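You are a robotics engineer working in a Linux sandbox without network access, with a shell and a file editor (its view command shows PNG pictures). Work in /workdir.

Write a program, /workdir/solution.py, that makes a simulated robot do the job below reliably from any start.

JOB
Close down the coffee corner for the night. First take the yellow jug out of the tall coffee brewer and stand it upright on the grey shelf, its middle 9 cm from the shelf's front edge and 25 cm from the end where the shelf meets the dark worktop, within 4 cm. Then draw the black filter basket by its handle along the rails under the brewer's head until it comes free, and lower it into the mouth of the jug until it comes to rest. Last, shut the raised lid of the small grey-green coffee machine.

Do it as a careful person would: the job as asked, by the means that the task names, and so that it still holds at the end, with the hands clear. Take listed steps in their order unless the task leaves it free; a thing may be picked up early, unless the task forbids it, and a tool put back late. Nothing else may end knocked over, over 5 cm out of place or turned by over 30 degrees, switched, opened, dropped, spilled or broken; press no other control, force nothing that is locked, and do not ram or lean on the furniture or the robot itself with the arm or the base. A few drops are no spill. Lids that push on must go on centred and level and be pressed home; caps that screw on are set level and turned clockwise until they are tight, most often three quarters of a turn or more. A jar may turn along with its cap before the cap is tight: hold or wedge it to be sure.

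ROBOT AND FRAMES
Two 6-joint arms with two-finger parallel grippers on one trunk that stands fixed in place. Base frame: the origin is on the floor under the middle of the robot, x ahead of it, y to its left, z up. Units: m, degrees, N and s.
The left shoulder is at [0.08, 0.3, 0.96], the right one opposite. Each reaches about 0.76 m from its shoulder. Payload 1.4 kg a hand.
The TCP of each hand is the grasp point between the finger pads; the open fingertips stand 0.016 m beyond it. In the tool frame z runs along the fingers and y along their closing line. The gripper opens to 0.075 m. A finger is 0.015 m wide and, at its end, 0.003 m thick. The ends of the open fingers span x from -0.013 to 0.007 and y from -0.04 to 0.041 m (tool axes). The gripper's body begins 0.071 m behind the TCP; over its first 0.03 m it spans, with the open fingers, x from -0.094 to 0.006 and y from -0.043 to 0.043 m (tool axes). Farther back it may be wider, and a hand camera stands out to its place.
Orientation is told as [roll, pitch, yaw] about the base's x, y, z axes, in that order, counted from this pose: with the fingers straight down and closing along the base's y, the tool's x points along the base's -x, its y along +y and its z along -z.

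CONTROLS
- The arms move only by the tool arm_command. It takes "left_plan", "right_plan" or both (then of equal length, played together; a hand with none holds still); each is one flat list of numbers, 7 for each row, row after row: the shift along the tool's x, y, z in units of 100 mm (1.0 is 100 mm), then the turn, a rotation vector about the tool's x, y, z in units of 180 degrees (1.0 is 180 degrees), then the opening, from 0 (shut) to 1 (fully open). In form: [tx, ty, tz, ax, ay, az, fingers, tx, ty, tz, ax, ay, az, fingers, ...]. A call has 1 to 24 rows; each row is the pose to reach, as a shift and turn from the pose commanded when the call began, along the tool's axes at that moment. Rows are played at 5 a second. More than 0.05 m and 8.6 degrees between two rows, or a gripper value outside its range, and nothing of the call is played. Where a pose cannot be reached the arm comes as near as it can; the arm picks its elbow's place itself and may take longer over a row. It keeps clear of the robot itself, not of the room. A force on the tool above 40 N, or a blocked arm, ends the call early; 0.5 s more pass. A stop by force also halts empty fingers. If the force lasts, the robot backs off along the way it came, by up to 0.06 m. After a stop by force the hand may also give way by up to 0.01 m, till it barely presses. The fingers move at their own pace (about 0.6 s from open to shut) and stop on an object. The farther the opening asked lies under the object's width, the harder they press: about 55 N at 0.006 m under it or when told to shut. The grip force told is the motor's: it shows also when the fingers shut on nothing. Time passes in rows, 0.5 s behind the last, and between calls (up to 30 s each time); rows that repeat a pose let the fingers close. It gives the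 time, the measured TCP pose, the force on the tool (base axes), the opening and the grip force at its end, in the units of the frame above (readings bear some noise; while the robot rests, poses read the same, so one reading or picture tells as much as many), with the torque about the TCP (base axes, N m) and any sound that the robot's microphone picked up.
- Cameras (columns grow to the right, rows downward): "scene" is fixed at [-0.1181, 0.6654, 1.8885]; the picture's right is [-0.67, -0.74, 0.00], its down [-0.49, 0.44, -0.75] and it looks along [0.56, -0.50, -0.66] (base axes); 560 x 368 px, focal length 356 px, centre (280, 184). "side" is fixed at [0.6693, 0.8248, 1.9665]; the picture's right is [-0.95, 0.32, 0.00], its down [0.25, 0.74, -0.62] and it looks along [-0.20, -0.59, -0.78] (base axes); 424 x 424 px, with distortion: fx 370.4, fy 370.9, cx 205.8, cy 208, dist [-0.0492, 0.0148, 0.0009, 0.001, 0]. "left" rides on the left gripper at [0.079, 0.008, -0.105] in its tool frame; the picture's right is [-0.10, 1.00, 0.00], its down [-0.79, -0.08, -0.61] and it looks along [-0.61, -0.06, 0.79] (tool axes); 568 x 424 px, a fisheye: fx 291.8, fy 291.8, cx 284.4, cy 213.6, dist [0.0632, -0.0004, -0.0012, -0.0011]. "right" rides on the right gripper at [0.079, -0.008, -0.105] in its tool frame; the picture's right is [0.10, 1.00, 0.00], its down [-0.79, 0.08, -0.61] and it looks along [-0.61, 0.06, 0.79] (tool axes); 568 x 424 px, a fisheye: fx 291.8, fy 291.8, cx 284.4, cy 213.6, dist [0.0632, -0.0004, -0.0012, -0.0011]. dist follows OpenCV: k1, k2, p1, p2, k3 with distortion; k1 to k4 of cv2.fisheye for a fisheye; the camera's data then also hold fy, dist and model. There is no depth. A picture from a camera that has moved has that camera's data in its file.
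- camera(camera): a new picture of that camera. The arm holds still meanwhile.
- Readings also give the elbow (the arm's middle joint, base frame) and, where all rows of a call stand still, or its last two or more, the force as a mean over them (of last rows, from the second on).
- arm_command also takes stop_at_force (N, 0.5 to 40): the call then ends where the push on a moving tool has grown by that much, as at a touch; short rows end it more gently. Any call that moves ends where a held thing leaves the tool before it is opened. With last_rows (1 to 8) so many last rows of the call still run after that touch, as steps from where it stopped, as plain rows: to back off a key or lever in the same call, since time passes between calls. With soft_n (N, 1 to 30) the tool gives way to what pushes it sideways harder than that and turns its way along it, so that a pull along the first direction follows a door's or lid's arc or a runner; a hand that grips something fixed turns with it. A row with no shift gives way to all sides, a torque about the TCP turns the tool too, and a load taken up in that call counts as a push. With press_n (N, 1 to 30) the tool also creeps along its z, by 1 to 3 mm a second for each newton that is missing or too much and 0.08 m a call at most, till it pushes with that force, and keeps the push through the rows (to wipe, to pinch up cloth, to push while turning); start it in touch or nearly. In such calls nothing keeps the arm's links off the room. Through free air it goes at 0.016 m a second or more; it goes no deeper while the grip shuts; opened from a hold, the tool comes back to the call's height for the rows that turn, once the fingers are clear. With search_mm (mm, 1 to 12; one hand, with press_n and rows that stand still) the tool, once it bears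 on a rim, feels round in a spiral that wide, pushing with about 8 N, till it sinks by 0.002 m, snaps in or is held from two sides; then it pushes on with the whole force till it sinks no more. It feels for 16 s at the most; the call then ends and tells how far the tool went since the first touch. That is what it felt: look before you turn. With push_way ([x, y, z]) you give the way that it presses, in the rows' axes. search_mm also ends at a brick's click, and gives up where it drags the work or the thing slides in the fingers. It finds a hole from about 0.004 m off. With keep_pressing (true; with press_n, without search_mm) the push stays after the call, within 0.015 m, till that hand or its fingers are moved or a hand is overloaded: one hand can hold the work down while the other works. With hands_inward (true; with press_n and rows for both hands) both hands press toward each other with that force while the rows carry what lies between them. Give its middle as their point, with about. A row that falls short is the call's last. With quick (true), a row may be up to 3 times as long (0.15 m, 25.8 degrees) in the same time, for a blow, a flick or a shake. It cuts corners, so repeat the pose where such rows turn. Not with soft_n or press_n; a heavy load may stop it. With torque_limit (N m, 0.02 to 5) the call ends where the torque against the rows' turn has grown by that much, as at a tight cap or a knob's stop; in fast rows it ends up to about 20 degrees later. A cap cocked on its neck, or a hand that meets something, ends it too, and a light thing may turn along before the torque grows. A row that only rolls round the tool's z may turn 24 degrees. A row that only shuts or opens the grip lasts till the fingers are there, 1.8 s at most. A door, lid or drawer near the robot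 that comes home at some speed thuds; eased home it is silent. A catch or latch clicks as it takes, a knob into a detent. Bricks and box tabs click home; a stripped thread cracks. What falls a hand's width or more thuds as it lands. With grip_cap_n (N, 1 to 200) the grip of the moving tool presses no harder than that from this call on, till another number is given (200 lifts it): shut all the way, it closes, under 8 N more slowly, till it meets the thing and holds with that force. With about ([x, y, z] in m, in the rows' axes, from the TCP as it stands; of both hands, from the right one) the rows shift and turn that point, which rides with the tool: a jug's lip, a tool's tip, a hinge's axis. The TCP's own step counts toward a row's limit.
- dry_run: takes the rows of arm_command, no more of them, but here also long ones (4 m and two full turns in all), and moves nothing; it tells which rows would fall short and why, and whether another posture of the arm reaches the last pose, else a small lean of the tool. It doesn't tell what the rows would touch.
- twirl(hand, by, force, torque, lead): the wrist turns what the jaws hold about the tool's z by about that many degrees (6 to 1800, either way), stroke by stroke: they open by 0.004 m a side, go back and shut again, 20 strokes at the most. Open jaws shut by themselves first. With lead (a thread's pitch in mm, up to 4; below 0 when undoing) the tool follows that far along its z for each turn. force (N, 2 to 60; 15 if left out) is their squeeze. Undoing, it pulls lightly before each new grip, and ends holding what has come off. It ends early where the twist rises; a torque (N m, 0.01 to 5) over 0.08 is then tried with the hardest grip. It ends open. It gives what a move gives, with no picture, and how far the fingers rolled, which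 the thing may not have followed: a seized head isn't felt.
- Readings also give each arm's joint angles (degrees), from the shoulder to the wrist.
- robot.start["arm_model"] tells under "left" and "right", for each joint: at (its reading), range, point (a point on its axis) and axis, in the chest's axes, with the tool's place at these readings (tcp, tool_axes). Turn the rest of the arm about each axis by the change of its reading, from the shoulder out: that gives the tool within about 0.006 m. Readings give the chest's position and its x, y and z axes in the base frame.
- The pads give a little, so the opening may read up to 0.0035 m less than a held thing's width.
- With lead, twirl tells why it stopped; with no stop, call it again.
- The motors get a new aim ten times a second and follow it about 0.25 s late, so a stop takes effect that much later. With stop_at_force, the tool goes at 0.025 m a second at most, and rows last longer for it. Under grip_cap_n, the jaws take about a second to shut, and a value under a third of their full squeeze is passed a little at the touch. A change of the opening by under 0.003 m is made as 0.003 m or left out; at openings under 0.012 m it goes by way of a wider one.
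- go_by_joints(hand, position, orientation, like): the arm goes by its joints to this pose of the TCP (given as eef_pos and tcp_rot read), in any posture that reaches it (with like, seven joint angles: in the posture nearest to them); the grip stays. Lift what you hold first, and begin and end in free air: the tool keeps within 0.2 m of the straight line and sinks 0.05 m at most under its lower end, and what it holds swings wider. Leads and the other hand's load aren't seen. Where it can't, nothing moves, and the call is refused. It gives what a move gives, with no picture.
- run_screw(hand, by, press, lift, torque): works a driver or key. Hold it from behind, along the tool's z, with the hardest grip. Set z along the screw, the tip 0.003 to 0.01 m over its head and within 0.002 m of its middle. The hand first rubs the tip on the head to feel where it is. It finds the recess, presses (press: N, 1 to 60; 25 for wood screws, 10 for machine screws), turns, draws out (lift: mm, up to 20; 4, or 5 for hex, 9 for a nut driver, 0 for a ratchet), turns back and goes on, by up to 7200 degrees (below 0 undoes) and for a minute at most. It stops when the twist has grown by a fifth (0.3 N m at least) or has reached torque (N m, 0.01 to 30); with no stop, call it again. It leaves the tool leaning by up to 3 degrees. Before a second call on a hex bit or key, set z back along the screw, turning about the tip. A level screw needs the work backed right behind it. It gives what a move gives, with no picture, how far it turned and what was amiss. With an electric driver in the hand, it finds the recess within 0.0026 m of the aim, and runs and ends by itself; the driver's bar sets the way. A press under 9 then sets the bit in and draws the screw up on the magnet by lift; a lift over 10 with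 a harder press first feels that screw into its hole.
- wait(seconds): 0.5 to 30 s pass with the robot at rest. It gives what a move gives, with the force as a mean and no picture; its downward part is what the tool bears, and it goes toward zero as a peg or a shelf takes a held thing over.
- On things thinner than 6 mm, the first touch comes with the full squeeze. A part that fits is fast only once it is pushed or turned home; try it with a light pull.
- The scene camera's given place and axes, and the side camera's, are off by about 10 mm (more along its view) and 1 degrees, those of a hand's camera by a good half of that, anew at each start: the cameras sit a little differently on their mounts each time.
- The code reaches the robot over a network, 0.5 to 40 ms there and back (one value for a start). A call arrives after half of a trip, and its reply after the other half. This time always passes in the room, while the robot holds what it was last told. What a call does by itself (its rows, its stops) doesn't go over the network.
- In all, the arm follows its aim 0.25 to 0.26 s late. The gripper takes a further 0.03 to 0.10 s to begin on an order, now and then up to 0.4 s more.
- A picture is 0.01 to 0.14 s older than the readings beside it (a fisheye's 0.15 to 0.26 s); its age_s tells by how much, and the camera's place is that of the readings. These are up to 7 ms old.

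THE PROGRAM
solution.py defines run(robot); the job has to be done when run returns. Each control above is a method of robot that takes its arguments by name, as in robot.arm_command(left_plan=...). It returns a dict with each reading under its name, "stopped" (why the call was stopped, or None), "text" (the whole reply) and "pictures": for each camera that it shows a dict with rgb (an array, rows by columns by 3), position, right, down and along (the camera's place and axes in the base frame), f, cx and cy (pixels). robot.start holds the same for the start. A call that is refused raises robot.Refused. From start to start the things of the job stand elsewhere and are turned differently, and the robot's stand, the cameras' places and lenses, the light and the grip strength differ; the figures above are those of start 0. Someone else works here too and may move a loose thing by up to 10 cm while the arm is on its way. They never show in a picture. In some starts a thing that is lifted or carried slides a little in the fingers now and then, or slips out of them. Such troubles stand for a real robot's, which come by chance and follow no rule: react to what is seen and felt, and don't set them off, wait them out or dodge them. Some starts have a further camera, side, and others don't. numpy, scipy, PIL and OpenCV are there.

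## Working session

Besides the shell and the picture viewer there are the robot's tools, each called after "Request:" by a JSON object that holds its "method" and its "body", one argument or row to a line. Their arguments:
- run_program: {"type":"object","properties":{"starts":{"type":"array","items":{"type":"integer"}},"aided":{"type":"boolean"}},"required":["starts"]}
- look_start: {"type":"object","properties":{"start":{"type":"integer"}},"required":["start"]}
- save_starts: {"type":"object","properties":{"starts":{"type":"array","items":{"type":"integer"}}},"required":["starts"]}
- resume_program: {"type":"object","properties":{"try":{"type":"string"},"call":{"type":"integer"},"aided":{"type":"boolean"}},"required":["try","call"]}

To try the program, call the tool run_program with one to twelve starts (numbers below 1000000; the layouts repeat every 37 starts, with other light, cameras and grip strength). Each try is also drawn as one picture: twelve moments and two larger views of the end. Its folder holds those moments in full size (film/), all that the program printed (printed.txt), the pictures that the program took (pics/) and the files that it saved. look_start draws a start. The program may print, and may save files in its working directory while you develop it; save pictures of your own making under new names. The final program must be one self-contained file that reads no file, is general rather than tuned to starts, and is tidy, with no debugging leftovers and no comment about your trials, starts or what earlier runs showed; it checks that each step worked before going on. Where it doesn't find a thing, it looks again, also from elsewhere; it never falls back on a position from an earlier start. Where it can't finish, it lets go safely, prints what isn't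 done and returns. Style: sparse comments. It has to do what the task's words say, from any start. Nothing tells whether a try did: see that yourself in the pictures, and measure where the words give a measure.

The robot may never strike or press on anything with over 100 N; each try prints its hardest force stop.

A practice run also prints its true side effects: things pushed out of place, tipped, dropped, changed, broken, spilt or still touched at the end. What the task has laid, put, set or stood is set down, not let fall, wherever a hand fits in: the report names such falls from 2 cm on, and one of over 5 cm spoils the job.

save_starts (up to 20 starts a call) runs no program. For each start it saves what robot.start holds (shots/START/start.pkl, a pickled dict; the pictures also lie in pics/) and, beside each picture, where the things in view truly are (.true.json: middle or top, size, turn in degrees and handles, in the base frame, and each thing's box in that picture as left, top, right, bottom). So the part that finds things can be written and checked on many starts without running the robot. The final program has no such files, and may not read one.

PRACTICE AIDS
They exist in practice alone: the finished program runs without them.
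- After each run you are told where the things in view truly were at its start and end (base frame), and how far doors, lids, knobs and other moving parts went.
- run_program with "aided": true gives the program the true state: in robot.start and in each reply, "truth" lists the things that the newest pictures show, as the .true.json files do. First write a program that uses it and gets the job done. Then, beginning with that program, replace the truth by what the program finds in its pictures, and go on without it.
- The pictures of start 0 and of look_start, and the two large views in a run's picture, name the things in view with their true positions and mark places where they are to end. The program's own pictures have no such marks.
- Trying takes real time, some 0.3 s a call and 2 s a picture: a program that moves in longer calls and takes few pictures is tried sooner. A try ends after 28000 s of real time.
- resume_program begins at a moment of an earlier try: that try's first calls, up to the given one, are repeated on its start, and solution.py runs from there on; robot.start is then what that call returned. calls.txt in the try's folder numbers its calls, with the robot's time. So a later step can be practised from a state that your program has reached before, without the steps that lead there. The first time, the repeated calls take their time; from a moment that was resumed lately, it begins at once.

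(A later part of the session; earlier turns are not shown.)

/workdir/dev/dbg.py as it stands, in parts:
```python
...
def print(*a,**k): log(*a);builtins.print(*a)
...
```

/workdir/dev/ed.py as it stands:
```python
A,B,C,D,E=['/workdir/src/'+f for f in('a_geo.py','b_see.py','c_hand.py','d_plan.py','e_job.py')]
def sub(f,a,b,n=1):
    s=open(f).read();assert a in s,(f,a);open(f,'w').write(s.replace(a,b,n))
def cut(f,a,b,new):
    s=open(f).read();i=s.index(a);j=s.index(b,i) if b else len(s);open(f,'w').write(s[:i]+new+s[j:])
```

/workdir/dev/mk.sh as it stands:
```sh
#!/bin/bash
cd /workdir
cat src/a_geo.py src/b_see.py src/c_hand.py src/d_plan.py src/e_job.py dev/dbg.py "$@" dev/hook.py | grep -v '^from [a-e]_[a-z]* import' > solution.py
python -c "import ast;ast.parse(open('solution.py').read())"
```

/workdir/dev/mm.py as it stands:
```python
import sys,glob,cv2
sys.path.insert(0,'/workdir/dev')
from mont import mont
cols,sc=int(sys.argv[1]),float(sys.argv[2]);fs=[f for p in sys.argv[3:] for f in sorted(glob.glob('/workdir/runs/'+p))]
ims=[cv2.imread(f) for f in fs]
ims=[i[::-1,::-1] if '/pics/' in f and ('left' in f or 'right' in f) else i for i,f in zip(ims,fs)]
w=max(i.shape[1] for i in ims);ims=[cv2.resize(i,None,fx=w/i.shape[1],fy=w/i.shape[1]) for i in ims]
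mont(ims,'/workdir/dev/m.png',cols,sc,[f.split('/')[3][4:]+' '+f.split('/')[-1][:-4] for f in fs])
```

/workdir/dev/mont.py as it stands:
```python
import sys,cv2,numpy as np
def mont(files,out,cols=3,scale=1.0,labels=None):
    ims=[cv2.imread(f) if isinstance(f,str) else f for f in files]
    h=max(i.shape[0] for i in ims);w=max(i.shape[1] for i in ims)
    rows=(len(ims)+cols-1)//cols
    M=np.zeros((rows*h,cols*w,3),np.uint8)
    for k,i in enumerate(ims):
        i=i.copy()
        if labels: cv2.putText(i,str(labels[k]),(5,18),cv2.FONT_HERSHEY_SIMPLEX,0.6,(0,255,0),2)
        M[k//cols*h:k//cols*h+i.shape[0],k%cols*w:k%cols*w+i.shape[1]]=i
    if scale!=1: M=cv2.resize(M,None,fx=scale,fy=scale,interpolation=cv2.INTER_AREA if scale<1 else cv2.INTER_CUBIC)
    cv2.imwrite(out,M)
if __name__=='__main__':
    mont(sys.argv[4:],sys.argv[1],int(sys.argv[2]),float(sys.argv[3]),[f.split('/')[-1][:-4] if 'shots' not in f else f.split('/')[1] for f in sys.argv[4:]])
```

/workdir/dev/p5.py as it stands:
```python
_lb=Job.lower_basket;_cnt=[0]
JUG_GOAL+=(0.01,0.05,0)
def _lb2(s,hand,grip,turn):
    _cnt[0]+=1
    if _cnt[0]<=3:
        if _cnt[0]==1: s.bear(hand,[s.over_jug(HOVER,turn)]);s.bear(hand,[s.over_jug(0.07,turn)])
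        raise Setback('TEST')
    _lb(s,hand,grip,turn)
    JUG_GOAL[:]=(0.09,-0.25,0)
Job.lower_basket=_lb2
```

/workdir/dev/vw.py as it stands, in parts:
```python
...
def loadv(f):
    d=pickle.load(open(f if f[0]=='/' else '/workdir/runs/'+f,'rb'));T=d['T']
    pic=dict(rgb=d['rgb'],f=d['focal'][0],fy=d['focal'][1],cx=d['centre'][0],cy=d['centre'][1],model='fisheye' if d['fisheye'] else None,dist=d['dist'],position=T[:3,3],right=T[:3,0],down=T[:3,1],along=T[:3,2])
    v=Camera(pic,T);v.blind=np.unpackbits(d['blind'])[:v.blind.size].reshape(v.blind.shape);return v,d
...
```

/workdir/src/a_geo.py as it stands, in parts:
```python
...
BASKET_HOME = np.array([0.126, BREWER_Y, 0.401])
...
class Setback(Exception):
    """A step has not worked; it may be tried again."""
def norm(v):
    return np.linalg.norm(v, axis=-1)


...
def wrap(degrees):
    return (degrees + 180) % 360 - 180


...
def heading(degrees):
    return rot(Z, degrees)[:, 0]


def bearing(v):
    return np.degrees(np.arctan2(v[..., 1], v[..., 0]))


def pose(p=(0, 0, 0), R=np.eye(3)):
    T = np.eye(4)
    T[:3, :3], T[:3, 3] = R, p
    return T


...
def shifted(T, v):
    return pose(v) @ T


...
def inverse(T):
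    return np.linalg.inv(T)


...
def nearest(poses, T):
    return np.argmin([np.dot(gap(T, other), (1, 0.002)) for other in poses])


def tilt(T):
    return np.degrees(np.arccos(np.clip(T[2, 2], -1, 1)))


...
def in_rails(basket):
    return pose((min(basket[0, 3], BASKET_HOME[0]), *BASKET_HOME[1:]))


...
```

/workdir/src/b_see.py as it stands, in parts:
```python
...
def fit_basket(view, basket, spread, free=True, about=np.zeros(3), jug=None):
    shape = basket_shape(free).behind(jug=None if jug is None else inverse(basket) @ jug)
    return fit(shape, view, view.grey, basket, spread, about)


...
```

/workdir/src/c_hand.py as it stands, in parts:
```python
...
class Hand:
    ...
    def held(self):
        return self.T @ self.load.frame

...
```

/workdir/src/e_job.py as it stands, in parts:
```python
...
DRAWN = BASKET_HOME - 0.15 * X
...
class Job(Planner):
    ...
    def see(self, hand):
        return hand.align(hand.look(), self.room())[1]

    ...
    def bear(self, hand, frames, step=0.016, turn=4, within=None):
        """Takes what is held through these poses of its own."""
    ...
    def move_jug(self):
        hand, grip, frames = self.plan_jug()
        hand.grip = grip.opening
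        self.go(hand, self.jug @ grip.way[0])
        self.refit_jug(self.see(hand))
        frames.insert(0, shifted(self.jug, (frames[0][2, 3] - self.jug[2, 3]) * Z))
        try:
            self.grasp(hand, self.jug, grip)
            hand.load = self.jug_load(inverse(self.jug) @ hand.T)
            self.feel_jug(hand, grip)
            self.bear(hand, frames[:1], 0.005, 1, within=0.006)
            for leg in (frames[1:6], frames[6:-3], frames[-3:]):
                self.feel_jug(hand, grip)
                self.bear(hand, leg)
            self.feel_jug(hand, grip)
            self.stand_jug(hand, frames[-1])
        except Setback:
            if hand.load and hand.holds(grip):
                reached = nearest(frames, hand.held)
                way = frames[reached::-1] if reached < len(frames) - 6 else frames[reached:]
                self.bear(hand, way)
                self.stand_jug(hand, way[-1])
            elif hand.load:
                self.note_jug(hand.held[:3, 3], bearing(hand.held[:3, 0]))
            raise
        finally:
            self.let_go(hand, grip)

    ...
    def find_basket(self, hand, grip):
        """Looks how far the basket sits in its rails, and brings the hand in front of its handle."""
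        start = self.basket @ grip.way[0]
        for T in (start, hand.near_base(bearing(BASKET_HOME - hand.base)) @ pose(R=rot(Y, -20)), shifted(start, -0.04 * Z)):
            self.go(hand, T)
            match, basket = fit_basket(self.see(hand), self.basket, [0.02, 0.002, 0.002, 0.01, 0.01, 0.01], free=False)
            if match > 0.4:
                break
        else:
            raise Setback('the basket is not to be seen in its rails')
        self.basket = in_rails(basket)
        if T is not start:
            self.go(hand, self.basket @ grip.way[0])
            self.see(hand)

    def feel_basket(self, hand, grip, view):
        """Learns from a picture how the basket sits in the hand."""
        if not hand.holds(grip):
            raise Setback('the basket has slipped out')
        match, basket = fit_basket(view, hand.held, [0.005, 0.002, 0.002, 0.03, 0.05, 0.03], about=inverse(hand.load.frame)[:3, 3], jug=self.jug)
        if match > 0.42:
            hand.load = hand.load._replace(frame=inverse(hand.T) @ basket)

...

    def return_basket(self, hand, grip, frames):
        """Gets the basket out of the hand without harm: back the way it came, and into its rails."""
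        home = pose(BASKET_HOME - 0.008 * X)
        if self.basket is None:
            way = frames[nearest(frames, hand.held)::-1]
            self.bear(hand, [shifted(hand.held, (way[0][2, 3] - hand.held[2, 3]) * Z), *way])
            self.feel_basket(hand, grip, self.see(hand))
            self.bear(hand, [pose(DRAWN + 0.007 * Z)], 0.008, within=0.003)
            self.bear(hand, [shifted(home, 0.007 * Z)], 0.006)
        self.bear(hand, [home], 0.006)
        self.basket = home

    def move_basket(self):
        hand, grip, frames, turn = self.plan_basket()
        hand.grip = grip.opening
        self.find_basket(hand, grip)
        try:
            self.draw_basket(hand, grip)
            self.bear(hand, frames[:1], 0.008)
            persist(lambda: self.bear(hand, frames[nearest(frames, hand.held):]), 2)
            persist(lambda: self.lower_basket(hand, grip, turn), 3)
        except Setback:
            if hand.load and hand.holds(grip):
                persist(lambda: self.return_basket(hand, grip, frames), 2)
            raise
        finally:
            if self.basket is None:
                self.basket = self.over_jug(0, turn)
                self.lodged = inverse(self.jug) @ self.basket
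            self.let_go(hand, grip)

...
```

```bash
cd /workdir; for s in 82 18; do grep -n -A22 -- '!! lower_basket TEST' runs/021_start$s/log.txt | tail -n 1 >/dev/null; awk '/-- lower_basket/{c++} c>=3' runs/021_start$s/log.txt | head -16 | cut -c1-200; grep "fit basket" runs/021_start$s/log.txt | cut -c1-60 | tail -12; echo; done
```

```text
-- lower_basket t 161.8
  !! lower_basket TEST
88 err [1.4 1.9 8.2] 1.2 left p [-0.144 -0.804  0.366] az,dip [ -2.1 -20.8] lag [ 3.1  1.4 -8.3] F [1.1, 6.8, -0.2] open 0.0216 56.1
89 align left 0.82 shift [ 8.8 17.9 -0.5] turn [ 0.2 -1.9  0.2]
89   fit basket 0.58 [-0.022 -0.804  0.364] yaw -0.6 tilt 1.5 toward -2 | was [-0.022 -0.803  0.37 ] | truth [-0.024 -0.805  0.365] yaw -1.0 tilt 1
90 err [0.2 5.4 4.8] 0.7 left p [-0.145 -0.801  0.41 ] az,dip [ -0.7 -22.3] lag [  2.4   3.5 -12. ] F [0.8, 5.2, -4.9] open 0.0216 56.0
91 trim left p [-0.145 -0.807  0.404] az,dip [ -1.3 -22.7] lag [  2.9   2.4 -13.2] F [0.6, 6.2, -5.4] open 0.0216 55.5
93 err [-66.2  -2.4  78.7] 14.3 left p [-0.07  -0.808  0.484] az,dip [ -5.7 -31.3] lag [-62.   -5.1  60.9] F [-21.4, 6.3, 1.0] open 0.0216 56.1
94 err [-64.1   0.8  85.4] 16.1 left p [-0.068 -0.805  0.483] az,dip [ -5.2 -32.7] lag [-60.   -1.8  67.6] F [-17.7, 0.2, 5.5] open 0.0216 55.5
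-- let_go t 186.8
95 grip 0.048 left p [-0.029 -0.796  0.457] az,dip [ -1.4 -29.7] lag [-21.3   7.5  41. ] F [-4.3, 1.1, 2.4] open 0.0482 3.2
  SOUND 96 ['heard: thud, thud']
96 err [ 2.8 -5.4 -3.8] 0.6 left p [-0.074 -0.8    0.426] az,dip [ -1.9 -29.6] lag [ 2.8 -5.4 -3.8] F [2.0, -6.2, 1.2] open 0.0476 0.1
  !! move_basket TEST
  !! move_basket TEST
Trying again, as TEST.
139   fit basket 0.0 [ 0.126 -0.805  0.401] yaw 0.0 tilt 0.0
141   fit basket 0.12 [ 0.132 -0.805  0.401] yaw 0.0 tilt 0.
143   fit basket 0.06 [ 0.052 -0.809  0.401] yaw 0.4 tilt 0.
150   fit basket 0.06 [ 0.063 -0.806  0.402] yaw 0.2 tilt 0.
152   fit basket 0.13 [ 0.133 -0.805  0.401] yaw 0.0 tilt 0.
154   fit basket 0.04 [ 0.053 -0.809  0.401] yaw 0.4 tilt 0.
161   fit basket 0.02 [ 0.128 -0.806  0.401] yaw 0.1 tilt 0.
163   fit basket 0.12 [ 0.137 -0.805  0.401] yaw 0.1 tilt 0.
165   fit basket 0.05 [ 0.051 -0.808  0.4  ] yaw 0.4 tilt 0.
172   fit basket 0.0 [ 0.116 -0.807  0.401] yaw 0.3 tilt 0.0
174   fit basket 0.09 [ 0.132 -0.805  0.401] yaw 0.0 tilt 0.
176   fit basket 0.08 [ 0.052 -0.808  0.401] yaw 0.3 tilt 0.

-- lower_basket t 193.9
  !! lower_basket TEST
115 err [0.6 4.1 1. ] 1.0 left p [-0.148 -0.803  0.36 ] az,dip [-61.9   1. ] lag [  2.1  -1.  -18. ] F [-0.8, 4.5, -0.2] open 0.0173 60.2
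116 align left 0.9 shift [ 6.1  3.3 -0.1] turn [ 0.1 -1.1 -1.2]
116   fit basket 0.51 [-0.021 -0.802  0.359] yaw -0.3 tilt 1.5 toward -50 | was [-0.024 -0.803  0.362] | truth [-0.018 -0.827  0.359] yaw -10.0 tilt 2
117 err [0.6 5.  0.4] 0.8 left p [-0.151 -0.802  0.407] az,dip [-62.    0.4] lag [  2.7  -1.4 -18.2] F [-0.4, 4.5, -5.3] open 0.0173 59.7
118 trim left p [-0.152 -0.807  0.406] az,dip [-62.1   0.1] lag [  2.9  -1.  -19.1] F [-0.2, 4.6, -4.5] open 0.0173 59.8
120 err [-105.   -35.4   13.8] 19.9 left p [-0.115 -0.843  0.42 ] az,dip [-81.6   2.7] lag [-100.1  -42.3   -9.1] F [-23.3, 8.6, -7.2] open 0.0173 59.7
121 err [-105.3  -37.3   19.9] 20.0 left p [-0.115 -0.845  0.419] az,dip [-81.8   1.6] lag [-100.6  -44.    -3.1] F [-18.1, 1.3, 3.6] open 0.0173 59.9
-- let_go t 217.1
122 grip 0.048 left p [-0.041 -0.809  0.421] az,dip [-68.1  -0.9] lag [-26.6  -8.5  -1.1] F [-6.2, 4.8, -0.4] open 0.0485 0.1
123 err [  1.7  -8.1 -26. ] 4.6 left p [-0.06  -0.766  0.394] az,dip [-68.    3.5] lag [  1.7  -8.1 -26. ] F [1.8, -3.4, 2.1] open 0.048 1.9
  !! move_basket TEST
  !! move_basket TEST
Trying again, as TEST.
  SOUND 124 ['heard: thud, thud']
189   fit basket 0.05 [ 0.18  -0.805  0.401] yaw -0.0 tilt 0
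191   fit basket 0.06 [ 0.141 -0.805  0.4  ] yaw 0.0 tilt 0.
193   fit basket 0.59 [ 0.178 -0.805  0.402] yaw -0.0 tilt 0
209   fit basket 0.06 [ 0.179 -0.805  0.401] yaw -0.0 tilt 0
211   fit basket 0.14 [ 0.142 -0.805  0.401] yaw 0.0 tilt 0.
213   fit basket 0.55 [ 0.178 -0.805  0.402] yaw -0.0 tilt 0
230   fit basket 0.12 [ 0.15  -0.805  0.4  ] yaw -0.0 tilt 0
232   fit basket 0.09 [ 0.143 -0.805  0.401] yaw 0.0 tilt 0.
234   fit basket 0.55 [ 0.179 -0.805  0.402] yaw 0.0 tilt 0.
249   fit basket 0.17 [ 0.128 -0.805  0.4  ] yaw 0.0 tilt 0.
251   fit basket 0.1 [ 0.145 -0.805  0.401] yaw 0.0 tilt 0.1
253   fit basket 0.54 [ 0.178 -0.805  0.402] yaw -0.0 tilt 0
```

```bash
cd /workdir; ls runs/021_start82/v0[78]*.jpg runs/021_start82/v139*; python dev/mm.py 2 0.7 '021_start82/v070_basket.jpg' '021_start82/v089_basket.jpg' '021_start82/pics/139*' '021_start18/v116_basket.jpg'
```

```text
runs/021_start82/v070_al_left.jpg
runs/021_start82/v070_basket.jpg
runs/021_start82/v078_basket.jpg
runs/021_start82/v089_al_left.jpg
runs/021_start82/v089_basket.jpg
runs/021_start82/v139_al_left.jpg
runs/021_start82/v139_al_left.pkl
runs/021_start82/v139_basket.jpg
runs/021_start82/v139_basket.pkl
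```

View /workdir/dev/m.png

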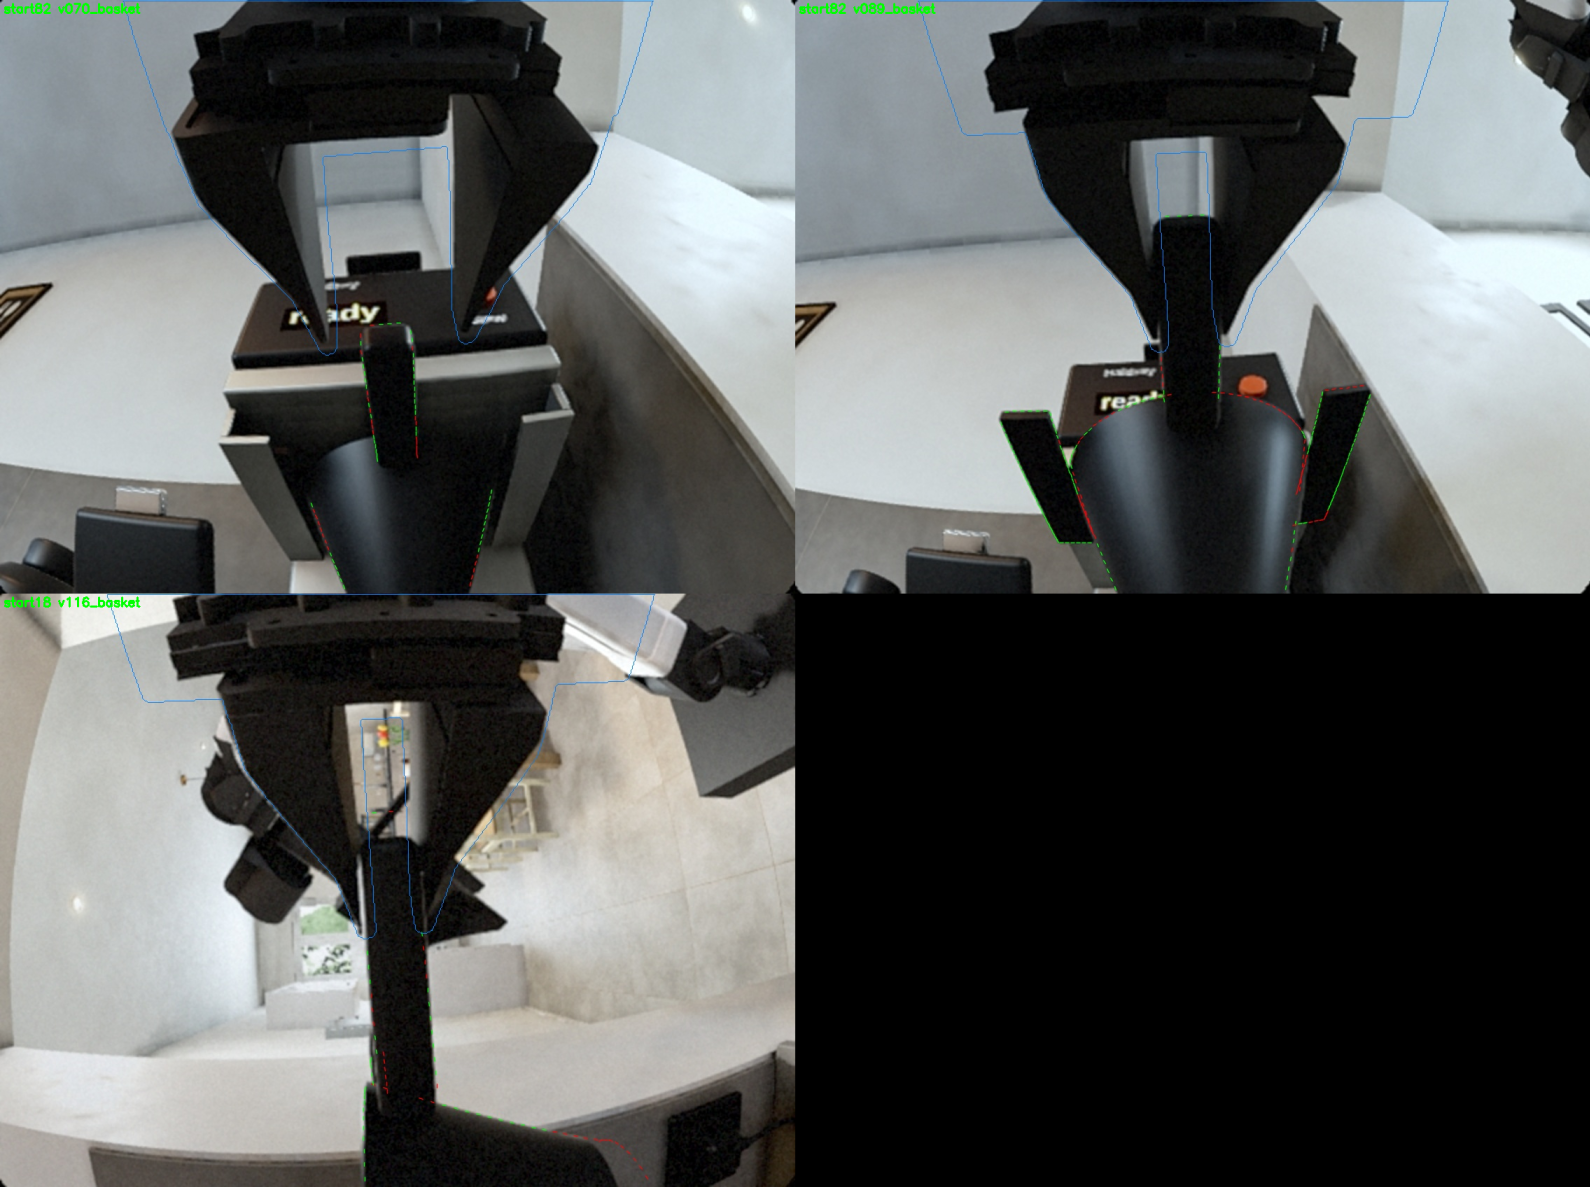

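```bash
cd /workdir; cat dev/vw.py; cat > dev/bk5.py <<'EOF'
from vw import *
from e_job import *
import glob,re
np.set_printoptions(precision=1,suppress=True,linewidth=160)
def truth(d):
    t=d['truth'];j=t.get('mesh filter basket')
    if not j: return None
    o=np.array(t['coffee pad machine']['centre'])-[0.207,-0.588,0.135]
    return np.array(j['centre'])-o+.042*heading(j['yaw']+90)+.028*Z,j['yaw']+90,j['tilt']
rows=[]
for f in sorted(glob.glob('/workdir/runs/0[12][0-9]_*/v*_basket.pkl')):
    if f.split('/')[3][:3]<'016': continue
    d=pickle.load(open(f,'rb'))
    if 'spread' not in d or d['spread'][0]!=0.005: continue
    v=loadv(f);v=v[0] if isinstance(v,tuple) else v
    t=truth(d);P=d['prior']
    side=abs((inverse(P)@v.T)[2,0])>0.7
    out=[]
    for sp in ([0.005,0.002,0.002,0.03,0.05,0.03],[0.005,0.002,0.002,0.03,0.04 if side else 0.11,0.11 if side else 0.03]):
        q,J=fit_basket(v,P,sp,about=d['about'])
        out.append((q,1000*norm((J[:3,3]-t[0])[:2]),wrap(bearing(J[:3,0])-t[1]),tilt(J)-t[2]))
    pe=1000*norm((P[:3,3]-t[0])[:2]),wrap(bearing(P[:3,0])-t[1]),tilt(P)-t[2]
    rows.append((side,*pe,*out[0],*out[1]))
    if side or pe[0]>8 or abs(pe[2])>3 or out[1][1]>8: print(f[14:-11],'B' if side else 'A',np.array(pe),'|',round(out[0][0],2),np.array(out[0][1:]),'|',round(out[1][0],2),np.array(out[1][1:]))
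r=np.array(rows);print(len(r),np.sqrt((r**2).mean(0)))
EOF
cd dev; timeout 500 python bk5.py
```

```text
import sys,pickle,glob,time;sys.path.insert(0,'/workdir/src');sys.path.insert(0,'/workdir/dev')
from d_plan import *
from mont import mont
np.set_printoptions(precision=3,suppress=True,linewidth=170)
def loadv(f):
    d=pickle.load(open(f if f[0]=='/' else '/workdir/runs/'+f,'rb'));T=d['T']
    pic=dict(rgb=d['rgb'],f=d['focal'][0],fy=d['focal'][1],cx=d['centre'][0],cy=d['centre'][1],model='fisheye' if d['fisheye'] else None,dist=d['dist'],position=T[:3,3],right=T[:3,0],down=T[:3,1],along=T[:3,2])
    v=Camera(pic,T);v.blind=np.unpackbits(d['blind'])[:v.blind.size].reshape(v.blind.shape);return v,d
src=open('/workdir/dev/dbg.py').read();exec(src[src.index('def ang('):])
016_start10/v060 A [ 1.   0.2 -3.8] | 0.84 [3.8 0.2 0. ] | 0.85 [3.8 0.2 0. ]
016_start26/v081 B [ 5.6 -0.3 -0.8] | 0.66 [ 5.8  0.6 -0.5] | 0.67 [ 6.   1.  -0.5]
016_start26/v091 B [7.9 4.4 0.3] | 0.53 [2.9 1.7 0.2] | 0.59 [3.5 0.6 0. ]
016_start26/v094 B [16.4  6.8 -1. ] | 0.54 [17.9  7.1 -1.1] | 0.59 [ 9.7  3.4 -1.1]
017_start37/v052 B [ 1.4  0.1 -0. ] | 0.71 [5.5 1.6 0.6] | 0.71 [6.3 2.3 0.7]
017_start37/v062 B [ 2.9  2.1 -1.5] | 0.75 [ 2.8  1.7 -0.7] | 0.74 [ 2.8  1.6 -0.7]
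017_start37/v065 B [ 9.2  5.  -1.7] | 0.61 [ 7.1  4.1 -2.6] | 0.6 [ 4.   2.6 -2.4]
017_start55/v079 B [ 2.8 -0.3  0.2] | 0.6 [5.3 0.5 0.4] | 0.6 [5.8 0.9 0.5]
017_start55/v088 B [ 0.7  1.1 -0.1] | 0.63 [2.1 0.5 0.3] | 0.6 [1.1 1.  0.1]
017_start55/v091 B [1.4 0.9 0. ] | 0.64 [0.2 1.3 0.1] | 0.63 [0.8 1.8 0.1]
017_start58/v051 B [ 2.6 -0.   0.4] | 0.71 [2.6 0.2 0.6] | 0.71 [2.6 0.2 0.6]
017_start58/v060 B [ 2.8 -0.  -0.8] | 0.81 [ 4.   0.2 -0.9] | 0.82 [ 4.1  0.2 -0.9]
017_start58/v063 B [ 3.4  0.1 -1.2] | 0.73 [ 1.2  0.1 -1.5] | 0.73 [ 1.3  0.1 -1.4]
018_start41/v094 A [ 5.7  0.2 -4. ] | 0.6 [4.6 0.2 0.1] | 0.6 [4.7 0.2 0.2]
018_start65/v141 A [ 6.9 -0.  -4.9] | 0.71 [ 5.6  0.1 -0.4] | 0.71 [ 5.7  0.1 -0.4]
018_start67/v048 B [ 3.8  0.3 -2.3] | 0.75 [ 2.9  0.1 -1. ] | 0.74 [ 2.9  0.1 -1.1]
018_start67/v057 B [ 2.2 -0.2 -1.9] | 0.71 [ 1.3  0.5 -1.5] | 0.71 [ 1.2  0.6 -1.5]
018_start67/v060 B [ 2.1  0.2 -1.2] | 0.77 [ 1.7  0.1 -1.3] | 0.77 [ 1.7  0.1 -1.3]
019_start100/v106 B [ 2.1  0.1 -1.5] | 0.43 [ 5.8  1.  -0.6] | 0.5 [11.3  4.5 -0.6]
019_start100/v115 B [ 3.9  1.4 -1.4] | 0.58 [ 3.1  3.2 -0.3] | 0.59 [ 4.   4.  -0.4]
019_start100/v118 B [ 0.9  3.1 -3.2] | 0.51 [ 1.8  3.5 -3.9] | 0.53 [ 5.   5.1 -3.4]
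019_start82/v090 A [ 5.8  0.  -6.3] | 0.73 [ 4.8 -0.1 -0.5] | 0.74 [ 4.9 -0.1 -0.4]
019_start87/v084 A [ 5.9  0.3 -4.1] | 0.78 [ 4.6  0.6 -0.2] | 0.78 [ 4.7  0.6 -0.1]
019_start96/v084 A [ 6.   0.3 -6.2] | 0.79 [3.8 0.3 0.1] | 0.78 [3.9 0.3 0.2]
019_start99/v116 A [ 10.4  -1.  -10.3] | 0.72 [ 5.6 -1.3 -0.2] | 0.73 [ 5.7 -1.3  0. ]
021_start1/v089 A [ 6.4 -0.2 -9. ] | 0.55 [ 3.7 -0.2 -0.1] | 0.56 [ 3.8 -0.1  0.2]
021_start18/v105 B [ 3.3  0.1 -0.4] | 0.52 [ 8.4  2.  -0.3] | 0.56 [ 9.7  3.3 -0.4]
021_start18/v116 B [25.6  9.7 -0.8] | 0.51 [25.3  9.7 -0.5] | 0.57 [ 8.6  2.6 -0.2]
021_start21/v050 B [ 2.4  0.2 -0.7] | 0.74 [ 2.9  0.5 -0.6] | 0.75 [ 2.8  0.5 -0.6]
021_start21/v061 B [ 6.6 -1.2 -0.6] | 0.76 [ 0.6  0.5 -0.5] | 0.76 [ 0.5  0.8 -0.5]
021_start21/v081 B [4.4 0.1 0.4] | 0.77 [1.6 0.2 0.6] | 0.77 [1.6 0.2 0.7]
021_start21/v091 B [ 9.6 -0.9  0.4] | 0.84 [4.  0.3 0.2] | 0.84 [3.8 0.8 0.1]
021_start21/v095 B [ 3.9 -0.1 -0.6] | 0.7 [ 1.5  0.  -0.6] | 0.72 [ 1.5 -0.1 -0.6]
92 [0.5 4.8 1.5 2.1 0.7 4.4 1.5 0.7 0.7 3.5 1.1 0.7]
```

```bash
cd /workdir; cat > /tmp/e.py <<'EOF'
import sys; sys.path.insert(0,'dev')
from ed import *
sub(E,"""        match, basket = fit_basket(view, hand.held, [0.005, 0.002, 0.002, 0.03, 0.05, 0.03], about=inverse(hand.load.frame)[:3, 3], jug=self.jug)
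""","""        pinch = inverse(hand.load.frame)
        match, basket = fit_basket(view, hand.held, np.r_[0.005, 0.002, 0.002, 0.03 + 0.08 * abs(pinch[:3, 1])], about=pinch[:3, 3], jug=self.jug)
""")
sub(E,"""            for leg in (frames[1:6], frames[6:-3], frames[-3:]):
""","""            for leg in filter(None, (frames[1:-3][:5], frames[6:-3], frames[-3:])):
""")
cut(E,"    def return_basket","    def move_basket",'''    def return_basket(self, hand, grip, frames):
        """Gets the basket out of the hand without harm: back the way it came, and into its rails."""
        if self.basket is None:
            way = frames[nearest(frames, hand.held)::-1]
            self.bear(hand, [shifted(hand.held, (way[0][2, 3] - hand.held[2, 3]) * Z), *way])
            self.feel_basket(hand, grip, self.see(hand))
        for lift in (0.002, -0.001, 0.005, -0.004, 0.008):
            front = pose(DRAWN + lift * Z)
            if self.basket is None:
                self.bear(hand, [front], 0.008, within=0.002)
                self.bear(hand, [shifted(front, 0.04 * X)], 0.006)
                if hand.held[0, 3] > DRAWN[0] + 0.03:
                    self.basket = in_rails(hand.held)
        if self.basket is None:
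            raise Setback('the basket does not go back into its rails')
        self.bear(hand, [pose(BASKET_HOME - 0.008 * X)], 0.006)
        self.basket = in_rails(hand.held)

''')
sub(E,"""        for lift in (0.002, -0.001, 0.005, -0.004, 0.008):
            front = pose(DRAWN + lift * Z)
            if self.basket is None:
                self.bear(hand, [front], 0.008, within=0.002)
                self.bear(hand, [shifted(front, 0.04 * X)], 0.006)
                if hand.held[0, 3] > DRAWN[0] + 0.03:
                    self.basket = in_rails(hand.held)
        if self.basket is None:
            raise Setback('the basket does not go back into its rails')
""","""            for lift in (0.002, -0.001, 0.005, -0.004, 0.008):
                self.bear(hand, [pose(DRAWN + lift * Z)], 0.008, within=0.002)
                self.bear(hand, [pose(DRAWN + lift * Z + 0.04 * X)], 0.006)
                if hand.held[0, 3] > DRAWN[0] + 0.03:
                    break
            else:
                raise Setback('the basket does not go back into its rails')
""")
sub(E,"if match > 0.4:\n                break\n        else:\n            raise Setback('the basket is not to be seen in its rails')","if match > 0.4 and basket[0, 3] < BASKET_HOME[0] + 0.015:\n                break\n        else:\n            raise Setback('the basket is not to be seen in its rails')")
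EOF
python /tmp/e.py; dev/mk.sh dev/p5.py
```

```text
(no output)
```

Request:
{"method": "run_program", "body": {
  "starts": [82,1,18],
  "aided": true
}}

```text
start 82: the program ran to its end; ended at 374 s after 176 calls; force stops 0; side effects: none; picture: runs/022_start82/film.png
truly, at the start (base frame, m): yellow coffee jug middle [0.561, -0.13, 1.023], turned -77.0 degrees; coffee shelf top [0.55, 0.3, 0.9], turned -90.0 degrees; mesh filter basket middle [0.524, -0.135, 1.273], turned -90.0 degrees; coffee pad machine lid middle [0.637, 0.082, 1.251], turned to 60.0 degrees (shut 0.0, open 95.0); filter coffee brewer plug middle [0.51, -0.275, 1.0], turned -180.0 degrees; coffee pad machine brew button middle [0.516, 0.082, 1.1], slid to -0.0 (shut 0.0, open 0.004); steel airpot middle [0.684, 0.266, 1.052], turned -152.0 degrees; coffee pad machine middle [0.647, 0.082, 1.035], turned -90.0 degrees; kitchen roll middle [0.765, 0.4, 1.027], turned -90.0 degrees; pad machine water tank middle [0.742, 0.082, 1.038], turned -90.0 degrees
truly, at the end (base frame, m): yellow coffee jug middle [0.536, 0.463, 0.995], turned -90.0 degrees; coffee shelf top [0.55, 0.3, 0.9], turned -90.0 degrees; mesh filter basket middle [0.302, -0.914, 0.032], turned 14.0 degrees; coffee pad machine lid middle [0.637, 0.082, 1.251], turned to 60.0 degrees (shut 0.0, open 95.0); filter coffee brewer plug middle [0.51, -0.275, 1.0], turned -180.0 degrees; filter coffee brewer cord middle [0.525, -0.253, 0.922]; filter coffee brewer brew button middle [0.464, -0.197, 1.392], slid to -0.0 (shut 0.0, open 0.004)
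truly, parts that move: coffee pad machine lid turns from 0 (shut) to 95 (open) degrees: 60 at the start, 60 to 60 on the way, 60 at the end; coffee pad machine brew button slides from 0 (shut) to 4 (open) mm: -0 at the start, -0 to -0 on the way, -0 at the end; steel airpot lid turns from 0 (shut) to 105 (open) degrees: -0 at the start, -0 to -0 on the way, -0 at the end; steel airpot pump button slides from 0 (shut) to 32 (open) mm: -0 at the start, -0 to -0 on the way, -0 at the end; filter coffee brewer brew button slides from 0 (shut) to 4 (open) mm: -0 at the start, -0 to -0 on the way, -0 at the end; filter coffee brewer tank lid turns from 0 (shut) to 100 (open) degrees: -0 at the start, -0 to -0 on the way, -0 at the end
SURVEY [ 0.113 -0.773] -78 truth [ 0.115 -0.775  0.028] yaw -77.0 tilt 0
PLAN right loop az,dip [ 4. 10.] roll 0.0 G [ 0.108 -0.006  0.126] -> yaw -118
SURVEY [ 0.058 -0.798] -101 truth [ 0.059 -0.798  0.028] yaw -100.0 tilt 0
PLAN left loop az,dip [-20.5   0. ] roll 0.0 G [0.11  0.006 0.125] -> yaw -101
SURVEY [ 0.097 -0.182] -90 truth [ 0.096 -0.181  0.   ] yaw -90.0 tilt 0
PLAN left handle az,dip [  0. -20.] roll 0.0 G [-0.119  0.    -0.002] -> yaw 10
Trying again, as TEST.
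Trying again, as TEST.
  SOUND 96 ['heard: thud, thud']
Trying again, as TEST.
SURVEY [ 0.096 -0.182] -90 truth [ 0.096 -0.181  0.   ] yaw -90.0 tilt 0
PLAN left handle az,dip [-60.   0.] roll 1.0 G [-0.123  0.     0.   ] -> yaw 40
Trying again, as the basket is not to be seen in its rails.
SURVEY [ 0.097 -0.182] -90 truth [ 0.096 -0.181  0.   ] yaw -90.0 tilt 0
PLAN left handle az,dip [-60.   0.] roll 1.0 G [-0.123  0.     0.   ] -> yaw 40
Trying again, as the basket is not to be seen in its rails.
SURVEY [ 0.097 -0.182] -90 truth [ 0.096 -0.181  0.   ] yaw -90.0 tilt 0
PLAN left handle az,dip [-60.   0.] roll 1.0 G [-0.123  0.     0.   ] -> yaw 40
Trying again, as the basket is not to be seen in its rails.
SURVEY [ 0.097 -0.182] -90 truth [ 0.096 -0.181  0.   ] yaw -90.0 tilt 0
PLAN left handle az,dip [-60.   0.] roll 1.0 G [-0.123  0.     0.   ] -> yaw 40
Trying again, as the basket is not to be seen in its rails.
SURVEY [ 0.097 -0.182] -90 truth [ 0.096 -0.181  0.   ] yaw -90.0 tilt 0
PLAN left handle az,dip [-60.   0.] roll 1.0 G [-0.123  0.     0.   ] -> yaw 40
Trying again, as the basket is not to be seen in its rails.
SURVEY [ 0.096 -0.182] -90 truth [ 0.096 -0.181  0.   ] yaw -90.0 tilt 0
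PLAN left handle az,dip [-60.   0.] roll 1.0 G [-0.123  0.     0.   ] -> yaw 40
Trying again, as the basket is not to be seen in its rails.
SURVEY [ 0.097 -0.182] -90 truth [ 0.096 -0.181  0.   ] yaw -90.0 tilt 0
PLAN left handle az,dip [-60.   0.] roll 1.0 G [-0.123  0.     0.   ] -> yaw 40
Giving up, as the basket is not to be seen in its rails. Not done: lowering the basket into the jug; shutting the lid.

start 1: the program ran to its end; ended at 345 s after 183 calls; force stops 0; side effects: none; picture: runs/022_start1/film.png
truly, at the start (base frame, m): yellow coffee jug middle [0.56, -0.227, 1.023], turned 25.0 degrees; coffee shelf top [0.55, 0.2, 0.9], turned -90.0 degrees; mesh filter basket middle [0.524, -0.235, 1.273], turned -90.0 degrees; coffee pad machine lid middle [0.637, -0.018, 1.251], turned to 60.0 degrees (shut 0.0, open 95.0); filter coffee brewer cord middle [0.525, -0.353, 0.922]; filter coffee brewer plug middle [0.51, -0.375, 1.0], turned -180.0 degrees; steel airpot middle [0.684, 0.166, 1.052], turned -152.0 degrees; kitchen roll middle [0.765, 0.3, 1.027], turned -90.0 degrees; coffee pad machine brew button middle [0.516, -0.018, 1.1], slid to -0.0 (shut 0.0, open 0.004); coffee pad machine middle [0.647, -0.018, 1.035], turned -90.0 degrees
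truly, at the end (base frame, m): yellow coffee jug middle [0.528, 0.377, 0.995], turned 112.0 degrees; coffee shelf top [0.55, 0.2, 0.9], turned -90.0 degrees; mesh filter basket middle [-0.216, -0.881, 0.034], turned 4.0 degrees; coffee pad machine lid middle [0.637, -0.018, 1.251], turned to 60.0 degrees (shut 0.0, open 95.0); filter coffee brewer plug middle [0.51, -0.375, 1.0], turned -180.0 degrees; filter coffee brewer brew button middle [0.464, -0.297, 1.392], slid to -0.0 (shut 0.0, open 0.004); filter coffee brewer cord middle [0.525, -0.353, 0.922]
truly, parts that move: coffee pad machine lid turns from 0 (shut) to 95 (open) degrees: 60 at the start, 60 to 60 on the way, 60 at the end; coffee pad machine brew button slides from 0 (shut) to 4 (open) mm: -0 at the start, -0 to -0 on the way, -0 at the end; filter coffee brewer brew button slides from 0 (shut) to 4 (open) mm: -0 at the start, -0 to -0 on the way, -0 at the end; filter coffee brewer tank lid turns from 0 (shut) to 100 (open) degrees: -0 at the start, -0 to -0 on the way, -0 at the end; steel airpot lid turns from 0 (shut) to 105 (open) degrees: -0 at the start, -0 to -0 on the way, -0 at the end; steel airpot pump button slides from 0 (shut) to 32 (open) mm: -0 at the start, -0 to -0 on the way, -0 at the end
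SURVEY [ 0.095 -0.808] 27 truth [ 0.096 -0.808  0.028] yaw 25.0 tilt 0
PLAN right rim az,dip [-3. 20.] roll 0.0 G [0.038 0.049 0.184] -> yaw 87
SURVEY [ 0.061 -0.8  ] 87 truth [ 0.062 -0.8    0.028] yaw 88.0 tilt 0
PLAN left loop az,dip [-23.   0.] roll 0.0 G [ 0.107 -0.006  0.09 ] -> yaw 107
SURVEY [ 0.099 -0.219] 114 truth [ 0.098 -0.217  0.   ] yaw 112.0 tilt 0
PLAN right handle az,dip [  0. -10.] roll 0.0 G [-0.119  0.    -0.002] -> yaw 50
Trying again, as TEST.
Trying again, as TEST.
  SOUND 97 ['heard: thud, thud, thud']
Trying again, as TEST.
SURVEY [ 0.099 -0.219] 114 truth [ 0.098 -0.217  0.   ] yaw 112.0 tilt 0
PLAN right handle az,dip [  0. -10.] roll 0.0 G [-0.119  0.    -0.002] -> yaw 50
Trying again, as the basket is not to be seen in its rails.
SURVEY [ 0.099 -0.219] 114 truth [ 0.098 -0.217  0.   ] yaw 112.0 tilt 0
PLAN right handle az,dip [  0. -10.] roll 0.0 G [-0.119  0.    -0.002] -> yaw 50
Trying again, as the basket is not to be seen in its rails.
SURVEY [ 0.099 -0.219] 114 truth [ 0.098 -0.217  0.   ] yaw 112.0 tilt 0
PLAN right handle az,dip [  0. -10.] roll 0.0 G [-0.119  0.    -0.002] -> yaw 50
Trying again, as the basket is not to be seen in its rails.
SURVEY [ 0.099 -0.219] 114 truth [ 0.098 -0.217  0.   ] yaw 112.0 tilt 0
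PLAN right handle az,dip [  0. -10.] roll 0.0 G [-0.119  0.    -0.002] -> yaw 50
Trying again, as the basket is not to be seen in its rails.
SURVEY [ 0.099 -0.219] 114 truth [ 0.098 -0.217  0.   ] yaw 112.0 tilt 0
PLAN right handle az,dip [  0. -10.] roll 0.0 G [-0.119  0.    -0.002] -> yaw 50
Trying again, as the basket is not to be seen in its rails.
SURVEY [ 0.099 -0.219] 114 truth [ 0.098 -0.217  0.   ] yaw 112.0 tilt 0
PLAN right handle az,dip [  0. -10.] roll 0.0 G [-0.119  0.    -0.002] -> yaw 50
Trying again, as the basket is not to be seen in its rails.
SURVEY [ 0.099 -0.219] 114 truth [ 0.098 -0.217  0.   ] yaw 112.0 tilt 0
PLAN right handle az,dip [  0. -10.] roll 0.0 G [-0.119  0.    -0.002] -> yaw 50
Giving up, as the basket is not to be seen in its rails. Not done: lowering the basket into the jug; shutting the lid.

start 18: the program ran to its end; ended at 390 s after 212 calls; force stops 0; side effects: none; picture: runs/022_start18/film.png
truly, at the start (base frame, m): yellow coffee jug middle [0.599, -0.176, 1.023], turned 59.0 degrees; coffee shelf top [0.55, 0.25, 0.9], turned -90.0 degrees; mesh filter basket middle [0.524, -0.185, 1.273], turned -90.0 degrees; coffee pad machine lid middle [0.637, 0.032, 1.251], turned to 60.0 degrees (shut 0.0, open 95.0); filter coffee brewer plug middle [0.51, -0.325, 1.0], turned -180.0 degrees; steel airpot middle [0.684, 0.216, 1.052], turned -152.0 degrees; coffee pad machine brew button middle [0.516, 0.032, 1.1], slid to -0.0 (shut 0.0, open 0.004); coffee pad machine middle [0.647, 0.032, 1.035], turned -90.0 degrees; kitchen roll middle [0.765, 0.35, 1.027], turned -90.0 degrees
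truly, at the end (base frame, m): yellow coffee jug middle [0.505, 0.377, 0.995], turned 168.0 degrees; coffee shelf top [0.55, 0.25, 0.9], turned -90.0 degrees; mesh filter basket middle [0.487, 0.351, 1.069], turned -64.0 degrees; coffee pad machine lid middle [0.597, 0.034, 1.193], turned to -0.0 degrees (shut 0.0, open 95.0); filter coffee brewer plug middle [0.51, -0.325, 1.0], turned -180.0 degrees; filter coffee brewer brew button middle [0.464, -0.247, 1.392], slid to -0.0 (shut 0.0, open 0.004); filter coffee brewer cord middle [0.525, -0.303, 0.922]
truly, parts that move: coffee pad machine lid turns from 0 (shut) to 95 (open) degrees: 60 at the start, -0 to 60 on the way, -0 at the end; coffee pad machine brew button slides from 0 (shut) to 4 (open) mm: -0 at the start, -0 to -0 on the way, -0 at the end; steel airpot lid turns from 0 (shut) to 105 (open) degrees: -0 at the start, -0 to -0 on the way, -0 at the end; filter coffee brewer brew button slides from 0 (shut) to 4 (open) mm: -0 at the start, -0 to -0 on the way, -0 at the end; filter coffee brewer tank lid turns from 0 (shut) to 100 (open) degrees: -0 at the start, -0 to -0 on the way, -0 at the end; steel airpot pump button slides from 0 (shut) to 32 (open) mm: -0 at the start, -0 to -0 on the way, -0 at the end
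SURVEY [ 0.143 -0.817] 58 truth [ 0.146 -0.818  0.028] yaw 59.0 tilt 0
PLAN right rim az,dip [-1.5 15. ] roll 0.0 G [-0.049 -0.038  0.187] -> yaw 75
SURVEY [ 0.064 -0.799] 60 truth [ 0.065 -0.798  0.028] yaw 59.0 tilt 0
PLAN right loop az,dip [-14.   0.] roll 0.0 G [0.107 0.006 0.125] -> yaw 137
SURVEY [ 0.064 -0.804] 140 truth [ 0.061 -0.807  0.028] yaw 137.0 tilt 0
PLAN left loop az,dip [-40.5   0. ] roll 0.0 G [0.103 0.    0.125] -> yaw 170
SURVEY [ 0.107 -0.202] 171 truth [ 0.106 -0.202  0.   ] yaw 170.0 tilt 0
PLAN left handle az,dip [-60.   0.] roll 1.0 G [-0.123  0.     0.   ] -> yaw 30
Trying again, as TEST.
Trying again, as TEST.
Trying again, as the basket does not go back into its rails.
Trying again, as TEST.
SURVEY [ 0.107 -0.202] 171 truth [ 0.106 -0.202  0.   ] yaw 170.0 tilt 0
PLAN left handle az,dip [-60.   0.] roll 1.0 G [-0.123  0.     0.   ] -> yaw 30
SURVEY [ 0.097 -0.199] 168 truth [ 0.097 -0.199  0.   ] yaw 169.0 tilt 0
PLAN left loop az,dip [-12.   0.] roll 0.0 G [0.103 0.    0.125] -> yaw 168
SURVEY [ 0.088 -0.251] 171 truth [ 0.087 -0.25   0.   ] yaw 168.0 tilt 0
F 12 True [2. 1. 2.] [-20.  -6.]
```

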